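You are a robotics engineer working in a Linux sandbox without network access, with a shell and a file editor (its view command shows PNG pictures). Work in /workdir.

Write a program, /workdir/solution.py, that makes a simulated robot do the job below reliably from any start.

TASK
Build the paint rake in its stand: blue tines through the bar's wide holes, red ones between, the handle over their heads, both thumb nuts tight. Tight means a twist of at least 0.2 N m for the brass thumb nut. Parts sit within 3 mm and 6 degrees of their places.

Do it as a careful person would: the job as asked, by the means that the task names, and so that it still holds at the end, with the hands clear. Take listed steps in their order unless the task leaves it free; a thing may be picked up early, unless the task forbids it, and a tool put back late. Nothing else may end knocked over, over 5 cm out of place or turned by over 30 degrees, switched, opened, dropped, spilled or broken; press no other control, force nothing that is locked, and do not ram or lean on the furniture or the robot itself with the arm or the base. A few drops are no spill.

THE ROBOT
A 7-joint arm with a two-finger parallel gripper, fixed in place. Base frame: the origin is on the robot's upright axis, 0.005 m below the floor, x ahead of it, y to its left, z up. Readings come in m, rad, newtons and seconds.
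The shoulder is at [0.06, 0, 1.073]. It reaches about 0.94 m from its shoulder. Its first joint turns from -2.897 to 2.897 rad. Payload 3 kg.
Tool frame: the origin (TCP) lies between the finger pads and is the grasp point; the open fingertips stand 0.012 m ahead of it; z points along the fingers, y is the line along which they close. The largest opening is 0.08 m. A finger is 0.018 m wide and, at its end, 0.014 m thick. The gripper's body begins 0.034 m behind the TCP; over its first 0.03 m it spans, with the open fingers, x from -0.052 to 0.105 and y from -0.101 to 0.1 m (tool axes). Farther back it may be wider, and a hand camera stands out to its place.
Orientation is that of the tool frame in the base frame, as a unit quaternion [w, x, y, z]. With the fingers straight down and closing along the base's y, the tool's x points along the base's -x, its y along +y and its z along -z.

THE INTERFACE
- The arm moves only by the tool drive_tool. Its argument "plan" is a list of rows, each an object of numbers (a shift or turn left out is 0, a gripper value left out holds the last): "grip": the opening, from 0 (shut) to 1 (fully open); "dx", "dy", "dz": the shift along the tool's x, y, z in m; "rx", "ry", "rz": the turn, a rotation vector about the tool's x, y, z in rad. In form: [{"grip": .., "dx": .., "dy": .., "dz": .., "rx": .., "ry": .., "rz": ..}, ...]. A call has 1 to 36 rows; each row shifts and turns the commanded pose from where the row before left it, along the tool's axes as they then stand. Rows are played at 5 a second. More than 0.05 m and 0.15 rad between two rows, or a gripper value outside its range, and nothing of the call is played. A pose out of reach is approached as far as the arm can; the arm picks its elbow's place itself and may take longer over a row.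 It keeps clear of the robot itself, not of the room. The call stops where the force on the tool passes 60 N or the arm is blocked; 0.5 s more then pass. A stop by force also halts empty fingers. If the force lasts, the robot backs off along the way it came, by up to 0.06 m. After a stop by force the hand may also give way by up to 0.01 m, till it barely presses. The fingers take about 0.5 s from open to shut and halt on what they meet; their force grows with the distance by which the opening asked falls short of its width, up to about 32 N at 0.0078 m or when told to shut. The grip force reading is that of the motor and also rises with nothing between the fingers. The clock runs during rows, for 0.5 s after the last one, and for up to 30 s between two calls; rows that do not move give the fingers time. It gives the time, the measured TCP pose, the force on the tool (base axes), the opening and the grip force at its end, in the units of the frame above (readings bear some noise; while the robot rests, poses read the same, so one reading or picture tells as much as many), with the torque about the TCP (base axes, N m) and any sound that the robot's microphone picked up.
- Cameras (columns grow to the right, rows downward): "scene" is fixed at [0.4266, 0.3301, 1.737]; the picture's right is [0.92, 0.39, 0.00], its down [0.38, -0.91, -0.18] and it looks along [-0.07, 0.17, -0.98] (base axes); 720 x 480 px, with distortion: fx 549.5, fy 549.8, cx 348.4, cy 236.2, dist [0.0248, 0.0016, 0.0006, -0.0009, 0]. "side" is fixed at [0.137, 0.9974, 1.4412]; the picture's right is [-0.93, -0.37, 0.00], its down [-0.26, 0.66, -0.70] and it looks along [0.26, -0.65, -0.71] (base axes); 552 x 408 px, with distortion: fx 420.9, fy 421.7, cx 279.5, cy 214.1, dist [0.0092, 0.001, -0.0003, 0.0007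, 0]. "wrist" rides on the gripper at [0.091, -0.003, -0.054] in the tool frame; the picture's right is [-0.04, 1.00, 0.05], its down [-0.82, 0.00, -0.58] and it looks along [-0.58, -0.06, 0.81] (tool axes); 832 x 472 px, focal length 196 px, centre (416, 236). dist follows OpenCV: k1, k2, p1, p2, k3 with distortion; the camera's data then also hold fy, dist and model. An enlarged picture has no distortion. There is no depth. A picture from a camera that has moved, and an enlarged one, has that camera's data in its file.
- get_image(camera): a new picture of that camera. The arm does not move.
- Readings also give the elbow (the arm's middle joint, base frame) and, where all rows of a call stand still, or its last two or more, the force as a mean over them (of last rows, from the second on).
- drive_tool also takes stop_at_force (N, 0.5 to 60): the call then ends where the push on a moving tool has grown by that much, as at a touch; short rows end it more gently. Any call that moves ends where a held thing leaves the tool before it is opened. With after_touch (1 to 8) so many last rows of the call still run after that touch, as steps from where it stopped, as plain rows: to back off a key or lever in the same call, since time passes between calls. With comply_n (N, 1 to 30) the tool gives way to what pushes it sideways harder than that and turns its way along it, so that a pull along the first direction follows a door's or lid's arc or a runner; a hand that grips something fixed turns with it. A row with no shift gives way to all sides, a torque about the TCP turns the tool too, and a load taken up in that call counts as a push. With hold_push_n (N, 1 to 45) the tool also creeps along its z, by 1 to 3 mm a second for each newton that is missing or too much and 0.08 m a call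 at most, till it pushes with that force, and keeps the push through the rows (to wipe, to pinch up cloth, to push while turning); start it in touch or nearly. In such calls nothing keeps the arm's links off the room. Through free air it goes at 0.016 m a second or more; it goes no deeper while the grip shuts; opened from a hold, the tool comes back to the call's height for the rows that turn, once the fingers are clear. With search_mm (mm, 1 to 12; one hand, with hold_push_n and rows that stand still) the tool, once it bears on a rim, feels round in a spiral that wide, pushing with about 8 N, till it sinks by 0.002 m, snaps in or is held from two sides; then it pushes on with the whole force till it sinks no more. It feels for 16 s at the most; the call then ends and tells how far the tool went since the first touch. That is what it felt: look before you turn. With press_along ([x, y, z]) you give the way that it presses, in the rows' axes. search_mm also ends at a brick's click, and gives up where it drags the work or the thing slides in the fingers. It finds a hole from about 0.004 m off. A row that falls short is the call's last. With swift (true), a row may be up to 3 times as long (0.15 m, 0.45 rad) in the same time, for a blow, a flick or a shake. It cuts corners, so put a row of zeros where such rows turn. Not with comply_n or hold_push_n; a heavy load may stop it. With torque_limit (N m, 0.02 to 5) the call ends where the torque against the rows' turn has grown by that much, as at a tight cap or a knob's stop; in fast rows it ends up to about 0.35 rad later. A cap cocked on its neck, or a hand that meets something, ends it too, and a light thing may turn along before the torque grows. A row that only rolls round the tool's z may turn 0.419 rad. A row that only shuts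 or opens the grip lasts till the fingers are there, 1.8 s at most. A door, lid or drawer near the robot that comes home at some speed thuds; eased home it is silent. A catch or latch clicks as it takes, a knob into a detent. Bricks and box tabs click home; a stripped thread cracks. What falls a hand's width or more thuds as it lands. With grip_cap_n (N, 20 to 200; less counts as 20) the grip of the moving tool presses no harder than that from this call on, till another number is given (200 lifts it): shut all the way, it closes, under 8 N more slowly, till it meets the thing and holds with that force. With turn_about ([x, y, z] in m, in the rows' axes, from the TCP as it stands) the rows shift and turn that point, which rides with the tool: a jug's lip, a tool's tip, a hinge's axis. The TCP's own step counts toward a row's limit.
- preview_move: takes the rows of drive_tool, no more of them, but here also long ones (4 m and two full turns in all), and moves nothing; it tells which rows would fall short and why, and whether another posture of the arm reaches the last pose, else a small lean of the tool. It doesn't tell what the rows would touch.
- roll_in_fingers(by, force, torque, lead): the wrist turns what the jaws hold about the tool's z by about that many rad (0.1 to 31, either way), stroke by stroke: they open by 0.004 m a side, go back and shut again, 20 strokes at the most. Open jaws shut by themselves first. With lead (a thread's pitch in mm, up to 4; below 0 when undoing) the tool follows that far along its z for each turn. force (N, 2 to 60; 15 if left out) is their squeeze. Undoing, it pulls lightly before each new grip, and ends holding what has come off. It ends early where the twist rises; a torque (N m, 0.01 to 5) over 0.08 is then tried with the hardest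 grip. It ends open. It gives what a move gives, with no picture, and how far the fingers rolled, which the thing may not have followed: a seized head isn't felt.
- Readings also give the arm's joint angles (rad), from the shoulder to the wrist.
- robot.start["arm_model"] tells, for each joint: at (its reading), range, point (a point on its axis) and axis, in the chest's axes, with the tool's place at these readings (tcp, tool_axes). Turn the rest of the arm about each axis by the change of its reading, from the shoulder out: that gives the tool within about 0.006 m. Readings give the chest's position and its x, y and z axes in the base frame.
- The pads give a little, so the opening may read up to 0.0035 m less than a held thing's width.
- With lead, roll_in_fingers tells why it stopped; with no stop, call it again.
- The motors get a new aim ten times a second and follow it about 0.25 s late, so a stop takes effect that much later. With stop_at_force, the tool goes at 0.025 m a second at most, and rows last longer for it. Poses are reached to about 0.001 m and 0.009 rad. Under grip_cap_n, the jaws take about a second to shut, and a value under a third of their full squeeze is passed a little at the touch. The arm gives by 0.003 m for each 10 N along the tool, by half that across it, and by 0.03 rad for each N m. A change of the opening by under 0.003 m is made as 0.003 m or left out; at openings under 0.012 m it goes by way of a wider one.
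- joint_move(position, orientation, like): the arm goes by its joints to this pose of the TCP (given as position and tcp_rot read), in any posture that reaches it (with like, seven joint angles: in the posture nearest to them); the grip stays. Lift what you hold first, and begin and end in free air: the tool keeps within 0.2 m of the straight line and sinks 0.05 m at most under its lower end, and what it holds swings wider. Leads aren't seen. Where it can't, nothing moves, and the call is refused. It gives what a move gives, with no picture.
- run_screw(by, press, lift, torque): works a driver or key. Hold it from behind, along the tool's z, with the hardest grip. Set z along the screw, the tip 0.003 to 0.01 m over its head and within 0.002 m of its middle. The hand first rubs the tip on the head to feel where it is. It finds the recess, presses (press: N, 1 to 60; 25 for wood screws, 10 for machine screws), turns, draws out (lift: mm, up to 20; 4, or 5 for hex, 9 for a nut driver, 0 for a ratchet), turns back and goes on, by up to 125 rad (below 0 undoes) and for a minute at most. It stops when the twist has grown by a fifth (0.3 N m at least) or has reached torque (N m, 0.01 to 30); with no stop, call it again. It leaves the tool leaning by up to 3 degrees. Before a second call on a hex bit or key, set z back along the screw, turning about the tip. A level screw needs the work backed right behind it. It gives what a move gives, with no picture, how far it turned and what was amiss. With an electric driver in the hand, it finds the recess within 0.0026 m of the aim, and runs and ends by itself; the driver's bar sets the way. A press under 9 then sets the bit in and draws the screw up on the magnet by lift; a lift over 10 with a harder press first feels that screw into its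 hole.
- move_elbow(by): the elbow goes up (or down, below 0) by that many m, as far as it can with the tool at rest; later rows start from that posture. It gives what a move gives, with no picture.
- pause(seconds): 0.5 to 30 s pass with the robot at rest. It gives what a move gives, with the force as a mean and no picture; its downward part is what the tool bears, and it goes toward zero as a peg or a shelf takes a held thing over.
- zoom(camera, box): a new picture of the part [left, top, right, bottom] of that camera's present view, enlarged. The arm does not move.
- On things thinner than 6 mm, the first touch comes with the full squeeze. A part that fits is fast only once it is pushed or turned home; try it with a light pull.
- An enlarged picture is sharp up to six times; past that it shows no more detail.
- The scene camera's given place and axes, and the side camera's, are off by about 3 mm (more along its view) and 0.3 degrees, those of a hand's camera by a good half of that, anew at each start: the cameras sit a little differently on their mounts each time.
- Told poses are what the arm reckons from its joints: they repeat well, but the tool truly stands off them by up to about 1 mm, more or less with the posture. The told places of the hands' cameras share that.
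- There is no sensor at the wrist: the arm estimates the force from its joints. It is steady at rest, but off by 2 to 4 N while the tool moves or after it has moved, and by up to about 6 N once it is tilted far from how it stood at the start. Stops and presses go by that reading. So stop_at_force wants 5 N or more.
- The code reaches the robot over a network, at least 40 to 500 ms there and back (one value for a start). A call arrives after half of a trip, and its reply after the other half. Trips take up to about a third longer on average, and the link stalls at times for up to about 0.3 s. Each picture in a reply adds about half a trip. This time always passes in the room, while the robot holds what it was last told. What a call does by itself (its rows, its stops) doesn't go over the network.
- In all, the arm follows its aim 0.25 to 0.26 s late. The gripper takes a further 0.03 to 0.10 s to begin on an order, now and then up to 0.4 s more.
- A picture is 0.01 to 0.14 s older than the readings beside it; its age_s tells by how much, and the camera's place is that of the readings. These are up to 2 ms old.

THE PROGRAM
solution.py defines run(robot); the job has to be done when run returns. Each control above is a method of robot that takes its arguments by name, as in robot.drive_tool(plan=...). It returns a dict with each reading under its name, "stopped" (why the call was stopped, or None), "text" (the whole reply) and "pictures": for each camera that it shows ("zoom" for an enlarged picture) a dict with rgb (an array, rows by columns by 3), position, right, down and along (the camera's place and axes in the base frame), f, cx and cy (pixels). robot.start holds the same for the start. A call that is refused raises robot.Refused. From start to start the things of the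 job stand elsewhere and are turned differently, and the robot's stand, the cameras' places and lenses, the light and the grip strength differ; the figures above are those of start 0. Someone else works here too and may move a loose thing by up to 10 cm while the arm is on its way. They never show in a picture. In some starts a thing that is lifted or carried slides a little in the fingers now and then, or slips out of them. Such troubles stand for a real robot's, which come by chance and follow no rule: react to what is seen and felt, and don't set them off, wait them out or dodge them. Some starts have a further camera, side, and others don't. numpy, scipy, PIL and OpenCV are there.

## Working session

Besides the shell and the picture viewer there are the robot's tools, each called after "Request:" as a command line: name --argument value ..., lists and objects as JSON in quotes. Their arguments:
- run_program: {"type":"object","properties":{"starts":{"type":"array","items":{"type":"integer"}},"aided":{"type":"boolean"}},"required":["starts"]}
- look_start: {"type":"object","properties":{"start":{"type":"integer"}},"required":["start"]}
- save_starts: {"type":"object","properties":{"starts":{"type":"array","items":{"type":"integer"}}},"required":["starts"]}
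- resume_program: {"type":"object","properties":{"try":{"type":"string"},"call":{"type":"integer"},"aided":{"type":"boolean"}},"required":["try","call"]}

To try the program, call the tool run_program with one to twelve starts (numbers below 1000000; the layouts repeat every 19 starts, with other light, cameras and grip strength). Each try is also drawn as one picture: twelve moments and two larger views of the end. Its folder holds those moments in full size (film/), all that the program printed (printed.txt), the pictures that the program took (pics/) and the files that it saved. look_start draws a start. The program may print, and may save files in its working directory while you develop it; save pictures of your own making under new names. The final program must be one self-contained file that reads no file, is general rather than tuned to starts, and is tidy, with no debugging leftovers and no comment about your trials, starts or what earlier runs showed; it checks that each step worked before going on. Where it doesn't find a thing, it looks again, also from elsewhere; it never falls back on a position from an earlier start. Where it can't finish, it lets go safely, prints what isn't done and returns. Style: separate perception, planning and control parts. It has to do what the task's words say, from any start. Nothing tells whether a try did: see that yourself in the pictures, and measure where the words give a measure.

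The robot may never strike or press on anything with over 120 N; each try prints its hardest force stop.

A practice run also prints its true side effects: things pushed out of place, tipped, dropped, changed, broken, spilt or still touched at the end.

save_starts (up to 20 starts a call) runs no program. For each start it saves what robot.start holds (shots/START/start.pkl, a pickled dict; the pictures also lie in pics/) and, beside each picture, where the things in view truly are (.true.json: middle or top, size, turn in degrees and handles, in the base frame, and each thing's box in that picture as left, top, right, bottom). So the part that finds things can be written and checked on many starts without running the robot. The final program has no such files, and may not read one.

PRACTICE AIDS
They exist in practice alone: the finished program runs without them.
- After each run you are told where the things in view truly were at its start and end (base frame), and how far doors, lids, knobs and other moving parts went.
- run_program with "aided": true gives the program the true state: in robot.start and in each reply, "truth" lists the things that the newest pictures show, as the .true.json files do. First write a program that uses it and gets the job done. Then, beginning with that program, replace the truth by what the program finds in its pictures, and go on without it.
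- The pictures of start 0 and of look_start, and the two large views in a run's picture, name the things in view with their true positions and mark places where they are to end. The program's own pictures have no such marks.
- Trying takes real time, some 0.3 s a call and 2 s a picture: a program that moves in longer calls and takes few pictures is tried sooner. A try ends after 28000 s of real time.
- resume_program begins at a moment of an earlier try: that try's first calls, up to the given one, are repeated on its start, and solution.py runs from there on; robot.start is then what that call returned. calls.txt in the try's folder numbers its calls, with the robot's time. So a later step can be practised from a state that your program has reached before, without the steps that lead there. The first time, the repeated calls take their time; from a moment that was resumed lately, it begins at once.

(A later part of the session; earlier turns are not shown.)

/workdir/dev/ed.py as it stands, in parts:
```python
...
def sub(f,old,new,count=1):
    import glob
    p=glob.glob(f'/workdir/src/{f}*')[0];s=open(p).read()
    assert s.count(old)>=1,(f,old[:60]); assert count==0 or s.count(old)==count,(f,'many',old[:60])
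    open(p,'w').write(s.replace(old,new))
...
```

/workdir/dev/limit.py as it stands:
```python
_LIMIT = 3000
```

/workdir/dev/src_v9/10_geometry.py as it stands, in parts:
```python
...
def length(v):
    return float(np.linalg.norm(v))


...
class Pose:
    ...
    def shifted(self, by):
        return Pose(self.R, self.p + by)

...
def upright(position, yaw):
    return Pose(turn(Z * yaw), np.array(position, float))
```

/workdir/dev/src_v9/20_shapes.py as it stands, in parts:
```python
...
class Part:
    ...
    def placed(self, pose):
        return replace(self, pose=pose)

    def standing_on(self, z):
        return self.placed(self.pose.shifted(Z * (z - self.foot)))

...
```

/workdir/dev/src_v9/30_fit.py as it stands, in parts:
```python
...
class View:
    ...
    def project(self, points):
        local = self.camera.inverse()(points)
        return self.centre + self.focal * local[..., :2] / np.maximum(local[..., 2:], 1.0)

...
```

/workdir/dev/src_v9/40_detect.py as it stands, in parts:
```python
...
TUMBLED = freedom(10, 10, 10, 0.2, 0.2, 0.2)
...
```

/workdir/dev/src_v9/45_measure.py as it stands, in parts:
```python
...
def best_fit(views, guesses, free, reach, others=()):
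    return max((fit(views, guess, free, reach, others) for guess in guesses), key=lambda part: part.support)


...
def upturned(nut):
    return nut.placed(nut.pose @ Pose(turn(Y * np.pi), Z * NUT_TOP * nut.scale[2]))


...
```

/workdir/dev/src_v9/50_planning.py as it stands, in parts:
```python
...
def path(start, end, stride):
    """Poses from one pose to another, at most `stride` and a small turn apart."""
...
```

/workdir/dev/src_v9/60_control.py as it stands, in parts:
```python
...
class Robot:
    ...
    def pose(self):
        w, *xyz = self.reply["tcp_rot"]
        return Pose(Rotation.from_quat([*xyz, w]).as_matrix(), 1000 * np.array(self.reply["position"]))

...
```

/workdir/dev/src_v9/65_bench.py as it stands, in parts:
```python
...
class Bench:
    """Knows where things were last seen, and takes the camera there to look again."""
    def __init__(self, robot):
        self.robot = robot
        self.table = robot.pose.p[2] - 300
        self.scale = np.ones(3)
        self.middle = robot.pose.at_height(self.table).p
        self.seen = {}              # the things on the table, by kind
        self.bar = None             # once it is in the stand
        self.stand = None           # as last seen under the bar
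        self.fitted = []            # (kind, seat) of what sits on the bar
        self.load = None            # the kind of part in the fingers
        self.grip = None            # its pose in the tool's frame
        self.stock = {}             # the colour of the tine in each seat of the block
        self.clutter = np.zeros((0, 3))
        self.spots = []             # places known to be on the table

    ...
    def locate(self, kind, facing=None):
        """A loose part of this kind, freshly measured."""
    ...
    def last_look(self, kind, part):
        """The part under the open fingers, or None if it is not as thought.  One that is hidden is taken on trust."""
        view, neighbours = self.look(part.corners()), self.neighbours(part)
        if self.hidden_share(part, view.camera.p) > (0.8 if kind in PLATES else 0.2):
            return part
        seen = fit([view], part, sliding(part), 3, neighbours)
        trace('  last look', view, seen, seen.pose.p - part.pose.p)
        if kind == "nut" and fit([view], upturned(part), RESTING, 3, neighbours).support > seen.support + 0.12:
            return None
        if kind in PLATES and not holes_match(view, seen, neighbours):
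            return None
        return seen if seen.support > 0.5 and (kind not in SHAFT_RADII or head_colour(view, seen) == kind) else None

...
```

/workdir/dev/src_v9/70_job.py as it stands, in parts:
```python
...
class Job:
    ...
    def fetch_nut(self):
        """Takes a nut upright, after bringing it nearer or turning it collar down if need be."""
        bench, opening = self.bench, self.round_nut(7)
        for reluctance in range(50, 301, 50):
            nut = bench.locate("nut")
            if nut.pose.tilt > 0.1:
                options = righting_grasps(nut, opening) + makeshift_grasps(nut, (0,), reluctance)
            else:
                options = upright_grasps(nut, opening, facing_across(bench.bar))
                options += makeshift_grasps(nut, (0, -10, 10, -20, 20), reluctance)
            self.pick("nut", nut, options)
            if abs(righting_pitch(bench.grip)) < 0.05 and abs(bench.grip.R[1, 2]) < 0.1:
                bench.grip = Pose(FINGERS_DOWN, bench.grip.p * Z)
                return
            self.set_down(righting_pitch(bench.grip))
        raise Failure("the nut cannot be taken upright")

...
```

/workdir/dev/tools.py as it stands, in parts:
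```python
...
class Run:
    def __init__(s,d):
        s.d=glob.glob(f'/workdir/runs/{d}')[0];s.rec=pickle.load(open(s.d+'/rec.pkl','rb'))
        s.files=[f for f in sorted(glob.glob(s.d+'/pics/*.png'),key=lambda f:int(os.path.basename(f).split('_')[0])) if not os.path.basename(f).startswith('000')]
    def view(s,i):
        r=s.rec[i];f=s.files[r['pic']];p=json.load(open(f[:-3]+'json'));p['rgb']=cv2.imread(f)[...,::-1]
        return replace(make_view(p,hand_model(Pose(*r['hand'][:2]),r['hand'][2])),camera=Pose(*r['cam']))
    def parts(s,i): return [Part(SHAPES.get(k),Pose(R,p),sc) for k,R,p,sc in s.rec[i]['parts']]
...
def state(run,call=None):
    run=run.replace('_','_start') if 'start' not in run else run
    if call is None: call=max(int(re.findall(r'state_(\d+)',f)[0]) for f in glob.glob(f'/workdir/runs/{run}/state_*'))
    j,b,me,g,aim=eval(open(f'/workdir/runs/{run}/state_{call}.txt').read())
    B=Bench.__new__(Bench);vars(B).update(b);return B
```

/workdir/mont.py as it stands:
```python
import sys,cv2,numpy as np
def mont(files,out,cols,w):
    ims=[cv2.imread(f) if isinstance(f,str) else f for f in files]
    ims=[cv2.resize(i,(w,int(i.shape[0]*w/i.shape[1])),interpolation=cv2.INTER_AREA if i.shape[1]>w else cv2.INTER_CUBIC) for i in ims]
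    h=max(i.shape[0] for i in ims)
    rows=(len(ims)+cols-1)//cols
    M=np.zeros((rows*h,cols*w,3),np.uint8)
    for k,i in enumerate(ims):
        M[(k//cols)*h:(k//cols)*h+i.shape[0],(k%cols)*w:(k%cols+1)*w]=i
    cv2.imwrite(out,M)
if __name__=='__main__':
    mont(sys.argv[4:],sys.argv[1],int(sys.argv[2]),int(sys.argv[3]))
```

View /tmp/x.png

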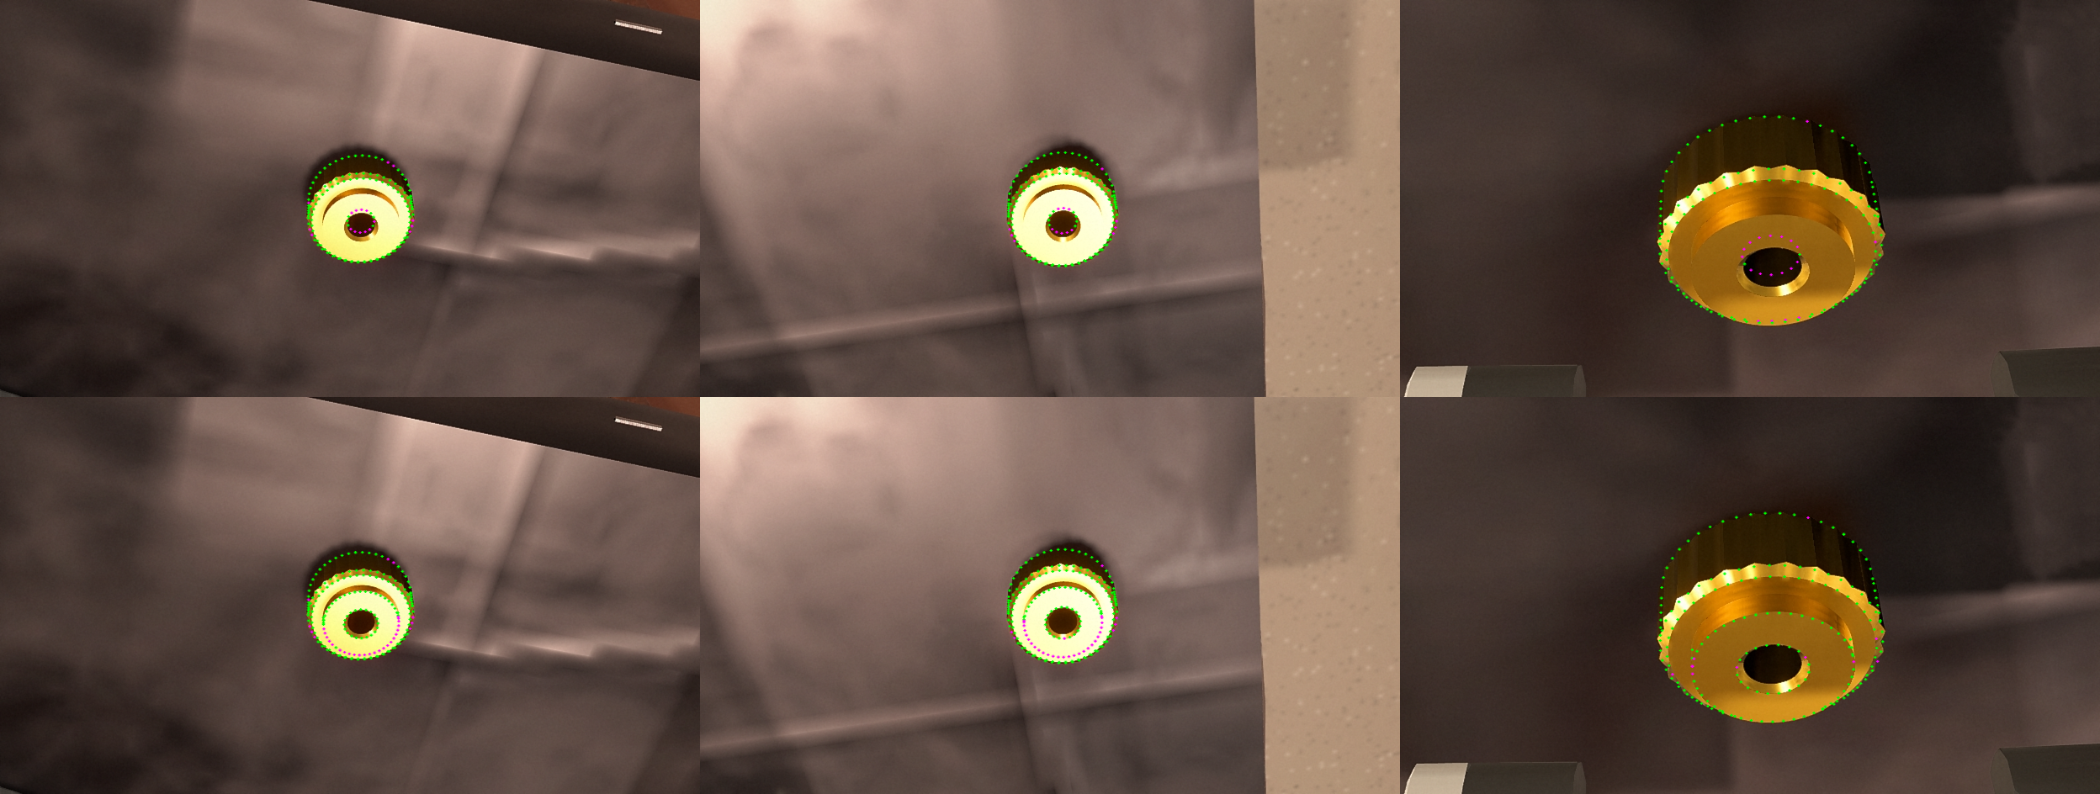

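```bash
cd /workdir && cat > /tmp/e.py <<'E'
import sys;sys.path.insert(0,'dev')
from ed import *
sub('65','''        self.bar = None             # once it is in the stand
''','''        self.flipped_nut = None     # one that a look from close by has shown to lie the other way up
        self.bar = None             # once it is in the stand
''')
sub('65','''> seen.support + 0.12:
            return None
''','''> seen.support + 0.12:
            self.flipped_nut = upturned(part)
            return None
''')
sub('70','''            nut = bench.locate("nut")
''','''            nut, bench.flipped_nut = bench.flipped_nut or bench.locate("nut"), None
''')
E
python3 /tmp/e.py
cat > dev/force_flip.py <<'E'


_locate, _once = Bench.locate, []
def _wrong(self, kind, facing=None):
    part = _locate(self, kind, facing)
    if kind == "nut" and (not _once or part.pose.tilt > 3):
        _once.append(1); return upturned(part)
    return part
Bench.locate = _wrong
E
./build.sh dev dev/limit.py dev/force_flip.py && python3 dev/undef.py; grep -n "def righting_grasps" -A22 src/50_planning.py; grep -n "def upright_grasps" -A10 src/50_planning.py; grep -n "def settled_grip" -A8 src/50_planning.py
```

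```text
243:def righting_grasps(part, opening):
244-    """Grasps of a round part that has fallen over, leaning so that the hand can turn it upright."""
245-    axis = part.pose.R[:, 2]
246-    facings = all_round(10) if axis[2] < -0.9 else [np.arctan2(axis[1], axis[0])]
247-    steepest = min(MOST_PITCH, part.pose.tilt)
248-    return [(low_grasp(part, facing, steepest - less), opening, 100 * less)
249-            for facing, less in product(facings, (0, 0.1))]
250-
251-
252-def makeshift_grasps(part, offsets=(0,), reluctance=50):
253-    """Grasps from any side, leaning or off centre, that serve to bring a round part to a better place."""
254-    corners, options = part.corners(), []
255-    spot = np.append(part.middle[:2], part.foot)
256-    for facing in all_round(6):
257-        side = heading(facing + np.pi / 2)
258-        width, skew = np.ptp(corners @ side), abs(side @ part.pose.R[:, 2])
259-        for pitch, offset in product(np.arange(LEAST_PITCH + 0.1, MOST_PITCH + 0.01, 0.1), offsets):
260-            options.append((tool_at(spot + side * offset + Z * lowest_grasp(pitch), facing, pitch),
261-                            min(width + 13 + 2 * abs(offset), WIDEST),
262-                            reluctance + 15 * abs(pitch) + (20 if skew > 0.985 else 40 * skew) + abs(offset) / 2))
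263-    return options
264-
265-
237:def upright_grasps(part, opening, facing):
238-    """Grasps of a round part from all sides; `facing` is the best."""
239-    return [(low_grasp(part, yaw, 0), opening, 2 * abs(wrist_roll(part.pose.p, yaw) - wrist_roll(part.pose.p, facing)))
240-            for yaw in facing + all_round(10)]
241-
242-
243-def righting_grasps(part, opening):
244-    """Grasps of a round part that has fallen over, leaning so that the hand can turn it upright."""
245-    axis = part.pose.R[:, 2]
246-    facings = all_round(10) if axis[2] < -0.9 else [np.arctan2(axis[1], axis[0])]
247-    steepest = min(MOST_PITCH, part.pose.tilt)
326:def settled_grip(tool, part):
327-    """The part's pose in the tool's frame once the pads have squared and centred it."""
328-    grip = tool.inverse() @ part.pose
329-    if abs(grip.R[1, 2]) > 0.9:
330-        return grip
331-    axis = unit(grip.R[:, 2] * [1, 0, 1])
332-    return Pose(np.column_stack([np.cross(Y, axis), Y, axis]), grip.p * [1, 0, 1])
333-
334-
```

Request:
run_program --starts '[184,182]'

```text
start 184: the program ran to its end; ended at 618 s after 305 calls; force stops 0; side effects: rake nut on the floor; picture: runs/053_start184/film.png
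truly, at the start (base frame, m): grey rake stand middle [0.345, 0.649, 0.716], turned -45.0 degrees; rake bar middle [0.278, 0.558, 0.709], turned -27.0 degrees; broad blue tine middle [0.123, 0.717, 0.717], turned -37.0 degrees; fine red tine middle [0.097, 0.742, 0.717], turned 85.0 degrees; fine red tine middle [0.148, 0.691, 0.717], turned -116.0 degrees; fine red tine middle [0.151, 0.745, 0.717], turned -32.0 degrees; fine red tine middle [0.176, 0.72, 0.717], turned 80.0 degrees; broad blue tine middle [0.125, 0.771, 0.717], turned -173.0 degrees; rake handle middle [0.498, 0.458, 0.705], turned -31.0 degrees; brass thumb nut middle [0.533, 0.601, 0.695], turned -49.0 degrees; brass thumb nut middle [0.481, 0.554, 0.695], turned -84.0 degrees; brush pot middle [0.748, 0.286, 0.743], turned 29.0 degrees; white-tipped stir stick middle [0.519, 0.759, 0.756], turned -167.0 degrees
truly, at the end (base frame, m): grey rake stand middle [0.345, 0.649, 0.716], turned -45.0 degrees; rake bar middle [0.346, 0.649, 0.755], turned -45.0 degrees; broad blue tine middle [0.302, 0.695, 0.733], turned -33.0 degrees; fine red tine middle [0.355, 0.64, 0.733], turned 14.0 degrees; fine red tine middle [0.32, 0.676, 0.733], turned -48.0 degrees; fine red tine middle [0.373, 0.622, 0.733], turned -33.0 degrees; fine red tine middle [0.338, 0.658, 0.733], turned 79.0 degrees; broad blue tine middle [0.39, 0.604, 0.733], turned -168.0 degrees; rake handle middle [0.346, 0.65, 0.774], turned -46.0 degrees; brass thumb nut middle [0.522, 0.446, 0.7], turned 58.0 degrees; brass thumb nut middle [-0.323, 0.878, 0.003], turned -7.0 degrees; white-tipped stir stick middle [0.519, 0.759, 0.756], turned -167.0 degrees; white paint cup middle [0.536, 0.763, 0.736], turned -7.0 degrees
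the first nut: something is in the hand's way
the first nut: a move was cut short (stopped in row 5: the held thing left the tool; the commanded pose is now the measured one)
the first nut: the part does not lie as it was seen
the first nut: the part does not lie as it was seen
the first nut: the fingers' way is blocked
the first nut: the part does not lie as it was seen
the first nut: something is in the hand's way
the first nut: a move was cut short (None)
Not done: the first nut, the second nut, tightening the nuts, the last check

start 182: the program ran to its end; ended at 707 s after 467 calls; force stops 0; side effects: none; picture: runs/053_start182/film.png
truly, at the start (base frame, m): grey rake stand middle [0.547, 0.351, 0.83], turned -42.0 degrees; rake bar middle [0.393, 0.306, 0.822], turned -62.0 degrees; broad blue tine middle [0.304, 0.491, 0.831], turned 0.0 degrees; fine red tine middle [0.283, 0.524, 0.831], turned -3.0 degrees; fine red tine middle [0.324, 0.457, 0.831], turned 19.0 degrees; fine red tine middle [0.34, 0.513, 0.831], turned 23.0 degrees; fine red tine middle [0.361, 0.48, 0.831], turned 1.0 degrees; broad blue tine middle [0.32, 0.547, 0.831], turned -8.0 degrees; rake handle middle [0.593, 0.081, 0.818], turned -44.0 degrees; brass thumb nut middle [0.497, 0.248, 0.806], turned -47.0 degrees; brass thumb nut middle [0.623, 0.151, 0.806], turned -79.0 degrees; white-tipped stir stick middle [0.757, 0.299, 0.86], turned 149.0 degrees; tine block middle [0.322, 0.502, 0.823], turned -58.0 degrees; white paint cup middle [0.771, 0.29, 0.842], turned -51.0 degrees; rubber dabber middle [0.539, 0.526, 0.842], turned -97.0 degrees
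truly, at the end (base frame, m): grey rake stand middle [0.547, 0.35, 0.83], turned -42.0 degrees; rake bar middle [0.548, 0.35, 0.874], turned -43.0 degrees; broad blue tine middle [0.497, 0.397, 0.849], turned -21.0 degrees; fine red tine middle [0.559, 0.34, 0.849], turned -43.0 degrees; fine red tine middle [0.518, 0.378, 0.849], turned -22.0 degrees; fine red tine middle [0.579, 0.322, 0.849], turned 22.0 degrees; fine red tine middle [0.538, 0.359, 0.849], turned 13.0 degrees; broad blue tine middle [0.599, 0.303, 0.849], turned -9.0 degrees; rake handle middle [0.549, 0.35, 0.895], turned -43.0 degrees; brass thumb nut middle [0.621, 0.283, 0.89], turned -50.0 degrees; brass thumb nut middle [0.475, 0.417, 0.89], turned -57.0 degrees; tall clear cup middle [0.753, 0.395, 0.857], turned -113.0 degrees; rubber dabber middle [0.539, 0.526, 0.842], turned -97.0 degrees; white-tipped stir stick middle [0.757, 0.299, 0.86], turned 149.0 degrees; plastic paint spreader middle [0.616, 0.522, 0.807], turned -95.0 degrees; white paint cup middle [0.771, 0.29, 0.842], turned -51.0 degrees
the first nut: a move was cut short (stopped in row 27: the held thing left the tool; the commanded pose is now the measured one)
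The nuts held twists of 0.58 and 0.35 N m.
The rake is built and both nuts are tight.
```

```bash
cd /workdir && awk '/STEP the first nut/{f=1} f' runs/053_start184/log.txt | grep -vE '^      moved|^    settle|truth|track ' | grep -E "STOP|^[A-Za-z]|option|last look|two views|candidates nut.*<" | cut -c1-230 | head -90
```

```text
STEP the first nut at call 177 real 221 cpu 10
inspect nut [pic 46 rec 54] <nut [481.2  554.17 689.91] yaw 72.49 tilt 0.0 sup 0.98>
      option <[481.18 554.14 705.79] [ -34.94 -130.4   -14.77]> 37.10 stretch 675.09 room 7.01 cost 6.49
      option <[544.69 445.49 704.94] [-152.09   63.     38.83]> 34.30 stretch 608.43 room 100.00 cost 34.63
  #186 drive 12 {'stop_at_force': 15} t 316.90 [544.6 444.7 759.1] F [0.7, -2.5, 2.4] Mz 0.14 open 0.00 36.80 q [ 0.52  1.67  0.11  0.74 -1.9 ] STOP stopped in row 8: the held thing left the tool
TROUBLE the first nut something is in the hand's way
AGAIN the first nut at call 188 real 261 cpu 21
  candidates nut [pic 50 rec 58] <nut [498.06 491.3  694.88] yaw 138.31 tilt 88.9 sup 0.54>
inspect nut [pic 50 rec 59] <nut [498.06 491.3  694.88] yaw 138.31 tilt 88.9 sup 0.54>
  two views [pic 50 rec 60] <nut [498.87 492.5  694.23] yaw 130.42 tilt 86.1 sup 0.57> -6.98
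  two views [pic 51 rec 61] <nut [498.87 492.5  694.23] yaw 130.42 tilt 86.1 sup 0.57>
  candidates nut [pic 52 rec 62] <nut [532.37 601.72 689.91] yaw 0.00 tilt 0.0 sup 0.77> <nut [564.29 602.81 777.87] yaw 163.09 tilt 73.9 sup 0.70> <nut [489.49 498.34 689.91] yaw 0.00 tilt 0.0 sup 0.69>
inspect nut [pic 53 rec 63] <nut [532.21 601.33 689.91] yaw 0.00 tilt 0.0 sup 0.92>
      option <[531.88 600.85 703.82] [  68.1  -166.62   -0.  ]> 37.10 stretch 695.18 room 32.68 cost 0.00
  last look [pic 54 rec 64] <nut [531.46 600.51 690.72] yaw -0.00 tilt 0.0 sup 0.97> [-0.41 -0.35 -0.11]
  #208 drive 10  t 358.40 [528.5 600.3 832.7] F [1.8, -0.2, 1.2] Mz 0.14 open 0.00 37.30 q [ 0.01  1.18 -0.02  0.99  0.15] STOP stopped in row 5: the held thing left the tool
TROUBLE the first nut a move was cut short (stopped in row 5: the held thing left the tool; the commanded pose is now the measured one)
AGAIN the first nut at call 210 real 290 cpu 27
  candidates nut [pic 57 rec 68] <nut [484.34 617.23 689.91] yaw 0.00 tilt 0.0 sup 0.83>
inspect nut [pic 57 rec 69] <nut [484.34 617.23 689.91] yaw 0.00 tilt 0.0 sup 0.83>
  two views [pic 57 rec 70] <nut [484.63 618.41 687.91] yaw 130.22 tilt 0.2 sup 0.84> -2.03
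  two views [pic 58 rec 71] <nut [484.63 618.41 687.91] yaw 130.22 tilt 0.2 sup 0.84>
      option <[484.65 618.38 701.04] [178.35 -24.31   0.  ]> 37.10 stretch 682.38 room 13.02 cost 7.68
  last look [pic 59 rec 72] <nut [485.5  618.69 687.98] yaw 130.22 tilt 0.0 sup 0.75> [ 0.85  0.32 -0.07]
TROUBLE the first nut the part does not lie as it was seen
AGAIN the first nut at call 225 real 312 cpu 30
      option <[484.65 618.38 703.86] [ -46.4  -127.48  -19.62]> 37.10 stretch 696.37 room 7.01 cost 6.50
      option <[525.45 441.71 705.  ] [-161.92   43.39   41.35]> 34.40 stretch 613.87 room 100.00 cost 36.56
  candidates nut [pic 63 rec 76] <nut [489.08 497.44 689.91] yaw 0.00 tilt 0.0 sup 0.82> <nut [530.26 444.54 701.48] yaw -32.15 tilt 98.0 sup 0.67>
inspect nut [pic 63 rec 77] <nut [489.08 497.44 689.91] yaw 0.00 tilt 0.0 sup 0.82> <nut [530.26 444.54 701.48] yaw -32.15 tilt 98.0 sup 0.67>
  two views [pic 63 rec 78] <nut [489.86 499.19 687.44] yaw 106.38 tilt 0.4 sup 0.83> -2.53
  two views [pic 64 rec 79] <nut [489.86 499.19 687.44] yaw 106.38 tilt 0.4 sup 0.83>
      option <[489.82 499.14 700.59] [ 121.02 -133.24   -0.  ]> 37.10 stretch 594.19 room 26.47 cost 1.40
  last look [pic 65 rec 80] <nut [490.01 498.88 687.59] yaw 106.39 tilt 0.0 sup 0.78> [ 0.19 -0.27 -0.  ]
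TROUBLE the first nut the part does not lie as it was seen
AGAIN the first nut at call 252 real 377 cpu 44
      option <[489.82 499.14 703.41] [ -46.4  -127.48  -19.62]> 37.10 stretch 625.80 room 7.02 cost 6.49
  #262 drive 8 {'stop_at_force': 8} t 487.60 [490.7 499.8 708. ] F [2.6, -3.1, 2.2] Mz 0.19 open 36.90 0.10 q [0.2  1.46 0.74 0.98 0.81] STOP stopped in row 8: TOUCH
TROUBLE the first nut the fingers' way is blocked
AGAIN the first nut at call 264 real 393 cpu 44
inspect nut [pic 71 rec 87] <nut [489.69 499.08 687.59] yaw 106.39 tilt 0.0 sup 0.81>
  two views [pic 71 rec 88] <nut [489.73 499.1  687.35] yaw 120.48 tilt 0.5 sup 0.84> -2.63
  two views [pic 72 rec 89] <nut [489.73 499.1  687.35] yaw 120.48 tilt 0.5 sup 0.84>
      option <[489.79 499.09 700.49] [ 120.99 -133.27   -0.  ]> 37.10 stretch 594.16 room 26.34 cost 1.40
  last look [pic 73 rec 90] <nut [489.99 499.03 687.51] yaw 120.48 tilt 0.0 sup 0.71> [ 0.2  -0.06  0.03]
TROUBLE the first nut the part does not lie as it was seen
AGAIN the first nut at call 279 real 412 cpu 47
      option <[489.79 499.09 703.3 ] [ -11.7  -133.75   -4.95]> 37.10 stretch 693.90 room 7.02 cost 6.49
      option <[525.45 441.71 705.16] [-161.92   43.39   41.35]> 34.20 stretch 613.82 room 100.00 cost 36.16
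  #292 drive 12 {'stop_at_force': 15} t 566.20 [525.9 442.1 725.3] F [1.0, -1.0, 1.5] Mz 0.17 open 21.90 48.10 q [ 0.54  1.59 -0.04  0.84 -2.04] STOP stopped in row 12: TOUCH
TROUBLE the first nut something is in the hand's way
AGAIN the first nut at call 294 real 461 cpu 59
TROUBLE the first nut a move was cut short (None)
During handling of the above exception, another exception occurred:
Traceback (most recent call last):
Refused: it found no way there; nothing moved
AGAIN the first nut at call 299 real 479 cpu 59
      option <[525.45 441.71 705.16] [-161.92   43.39   41.35]> 33.90 stretch 613.82 room 100.00 cost 35.68
  #301 drive 25 {'stop_at_force': 15} t 613.50 [525.4 441.5 725.1] F [0.4, -2.3, 2.2] Mz 0.17 open 21.90 48.20 q [ 1.09  1.55 -0.85  1.04 -1.62] STOP stopped in row 25: TOUCH
  #302 drive 9 {'stop_at_force': 7} t 614.60 [525.1 440.5 724.6] F [-0.3, -1.7, 1.7] Mz 0.23 open 21.90 48.40 q [ 1.08  1.55 -0.85  1.04 -1.62] STOP stopped in row 3: TOUCH
END real 522.58 pics 78
```

```bash
cd /workdir && awk '/STEP the first nut/{f=1} /STEP the second/{f=0} f' runs/053_start182/log.txt | grep -vE '^      moved|^    settle|truth|track ' | grep -E "STOP|^[A-Za-z]|option|last look|two views|candidates nut.*<" | cut -c1-230 | head -30
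```

```text
STEP the first nut at call 182 real 248 cpu 12
inspect nut [pic 46 rec 58] <nut [496.86 247.58 798.8 ] yaw 0.00 tilt 0.0 sup 0.97>
      option <[496.69 247.49 814.91] [ -79.6  -113.68  -33.65]> 39.29 stretch 424.32 room 7.01 cost 12.88
      option <[642.75  33.23 815.15] [-94.66 123.36  24.17]> 36.40 stretch 479.60 room 100.00 cost 32.30
  #190 drive 27  t 324.50 [643.8  33.3 945.7] F [1.5, -1.1, 0.9] Mz 0.17 open 0.00 42.80 q [-0.73  2.1   0.94  0.93 -2.  ] STOP stopped in row 27: the held thing left the tool heard: thud
TROUBLE the first nut a move was cut short (stopped in row 27: the held thing left the tool; the commanded pose is now the measured one)
AGAIN the first nut at call 192 real 284 cpu 23
  candidates nut [pic 50 rec 62] <nut [630.19  43.36 798.8 ] yaw 0.00 tilt 0.0 sup 0.95>
inspect nut [pic 50 rec 63] <nut [630.19  43.36 798.8 ] yaw 0.00 tilt 0.0 sup 0.95>
      option <[630.01  43.34 812.09] [  72.53 -164.74   -0.  ]> 39.29 stretch 486.65 room 55.98 cost 0.00
  last look [pic 51 rec 64] <nut [630.08  43.29 799.11] yaw -0.00 tilt 0.0 sup 0.97> [ 0.06 -0.05  0.02]
  #213 drive 21 {'stop_at_force': 7} t 365.00 [621.5 283.5 901.1] F [0.8, -1.4, 1.3] Mz 0.09 open 24.80 56.30 q [-0.61  1.9   0.41  0.83 -1.23] STOP stopped in row 16: TOUCH
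```

```bash
cd /workdir && cat > /tmp/a.py <<'E'
import sys;sys.path.insert(0,'dev')
from tools import *
ims=[];cases=[]
for d in sorted(glob.glob('runs/0[2-5]*')):
    n=os.path.basename(d)
    if not os.path.exists(d+'/rec.pkl') or int(n[:3])<24: continue
    try: r=Run(n)
    except Exception as e: continue
    B=None;last=None
    for i,rec in enumerate(r.rec[:-1]):
        if rec['tag']=='two views' and r.rec[i+1]['tag']=='two views' and r.rec[i-1]['tag']=='inspect' and rec['parts'][0][0]=='nut':
            p=r.parts(i)[0]
            if 0.4<p.pose.tilt<2.7: continue
            if last is not None and length(last-p.middle)<4: continue
            last=p.middle
            try:
                B=B or state(n); vs=[r.view(i),r.view(i+1)]
            except Exception as e: continue
            if abs(p.foot-B.table)>12: continue
            up=p.placed(upright(p.middle,0)).standing_on(B.table if p.foot<B.table+4 else p.foot)
            res=[best_fit(vs,[g.placed(g.pose.shifted(s)) for s in [0*Z]+[4*k*a for a in (X,Y,Z) for k in (1,-1)]],TUMBLED,2) for g in (up,upturned(up))]
            if max(q.support for q in res)<0.55: continue
            cases.append((n,i))
            print(len(ims),n,i,'chosen tilt %.0f'%np.degrees(p.pose.tilt),*['| %.2f foot %.1f'%(q.support,q.foot-B.table) for q in res],'diff %.2f'%(res[1].support-res[0].support))
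            u=vs[0].project(p.middle).astype(int);im=cv2.copyMakeBorder(np.clip(vs[0].rgb,0,255).astype(np.uint8)[...,::-1],200,200,200,200,0)[u[1]+100:u[1]+300,u[0]+100:u[0]+300].copy()
            if im.shape[:2]!=(200,200): im=np.zeros((200,200,3),np.uint8)
            cv2.putText(im,str(len(ims)),(3,20),0,.7,(0,255,255),2);ims.append(im)
pickle.dump(cases,open('/tmp/cases.pkl','wb'))
while len(ims)%8: ims.append(ims[0]*0)
cv2.imwrite('/tmp/x.png',np.vstack([np.hstack(ims[i:i+8]) for i in range(0,len(ims),8)]))
E
timeout 550 python3 /tmp/a.py
```

```text
0 025_start33 71 chosen tilt 1 | 0.92 foot -0.4 | 0.50 foot 2.8 diff -0.42
1 030_start50 58 chosen tilt 0 | 0.97 foot -0.1 | 0.50 foot 2.8 diff -0.46
2 030_start50 90 chosen tilt 0 | 0.98 foot 0.3 | 0.51 foot 3.1 diff -0.47
3 030_start52 62 chosen tilt 1 | 0.97 foot -0.4 | 0.51 foot 2.9 diff -0.46
4 030_start53 58 chosen tilt 1 | 0.98 foot -0.7 | 0.53 foot 1.8 diff -0.46
5 030_start53 71 chosen tilt 1 | 0.97 foot -0.4 | 0.52 foot 2.2 diff -0.44
6 031_start103 151 chosen tilt 180 | 0.64 foot -3.7 | 0.72 foot -0.2 diff 0.08
7 031_start107 62 chosen tilt 0 | 0.98 foot 0.3 | 0.53 foot 3.2 diff -0.45
8 031_start107 76 chosen tilt 0 | 0.98 foot 0.3 | 0.53 foot 3.0 diff -0.45
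9 031_start110 87 chosen tilt 0 | 0.98 foot 0.5 | 0.52 foot 3.1 diff -0.46
10 031_start110 100 chosen tilt 0 | 0.98 foot 0.4 | 0.52 foot 3.0 diff -0.46
11 033_start103 53 chosen tilt 0 | 0.95 foot -0.4 | 0.48 foot 2.8 diff -0.47
12 034_start112 75 chosen tilt 1 | 0.94 foot 0.4 | 0.50 foot 3.3 diff -0.44
13 034_start116 67 chosen tilt 0 | 0.97 foot 0.2 | 0.53 foot 2.6 diff -0.44
14 034_start122 78 chosen tilt 0 | 0.97 foot -0.4 | 0.50 foot 2.9 diff -0.47
15 034_start128 75 chosen tilt 1 | 0.97 foot -0.3 | 0.49 foot 3.0 diff -0.47
16 034_start131 87 chosen tilt 1 | 0.91 foot -0.2 | 0.49 foot 2.6 diff -0.42
17 035_start126 58 chosen tilt 0 | 0.96 foot -0.5 | 0.50 foot 2.3 diff -0.46
18 035_start126 72 chosen tilt 0 | 0.96 foot 0.3 | 0.50 foot 3.2 diff -0.46
19 035_start129 60 chosen tilt 1 | 0.98 foot 0.2 | 0.55 foot 2.8 diff -0.43
20 035_start148 58 chosen tilt 1 | 0.96 foot -0.3 | 0.50 foot 2.2 diff -0.46
21 039_start135 70 chosen tilt 1 | 0.98 foot 0.1 | 0.52 foot 2.5 diff -0.47
22 039_start152 76 chosen tilt 0 | 0.96 foot -0.1 | 0.51 foot 2.2 diff -0.45
23 039_start154 67 chosen tilt 1 | 0.96 foot 0.2 | 0.49 foot 2.7 diff -0.47
24 049_start147 61 chosen tilt 0 | 0.93 foot -0.3 | 0.49 foot 3.1 diff -0.43
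25 049_start147 65 chosen tilt 0 | 0.96 foot -0.1 | 0.48 foot 3.2 diff -0.48
26 049_start151 70 chosen tilt 180 | 0.76 foot -3.4 | 0.80 foot -0.5 diff 0.05
27 049_start159 76 chosen tilt 0 | 0.96 foot 0.0 | 0.51 foot 2.8 diff -0.45
28 049_start164 63 chosen tilt 1 | 0.97 foot 0.1 | 0.49 foot 2.6 diff -0.48
29 049_start164 77 chosen tilt 0 | 0.98 foot 0.7 | 0.50 foot 3.5 diff -0.47
30 049_start166 62 chosen tilt 179 | 0.70 foot -4.1 | 0.82 foot -0.6 diff 0.12
31 049_start167 61 chosen tilt 1 | 0.98 foot -0.2 | 0.52 foot 2.4 diff -0.46
32 051_start172 65 chosen tilt 0 | 0.92 foot 0.1 | 0.54 foot 2.5 diff -0.38
33 051_start173 70 chosen tilt 1 | 0.99 foot 0.1 | 0.53 foot 2.6 diff -0.45
34 053_start184 70 chosen tilt 0 | 0.84 foot -2.0 | 0.83 foot 0.3 diff -0.01
35 053_start184 78 chosen tilt 0 | 0.81 foot -2.5 | 0.80 foot -0.1 diff -0.01
```

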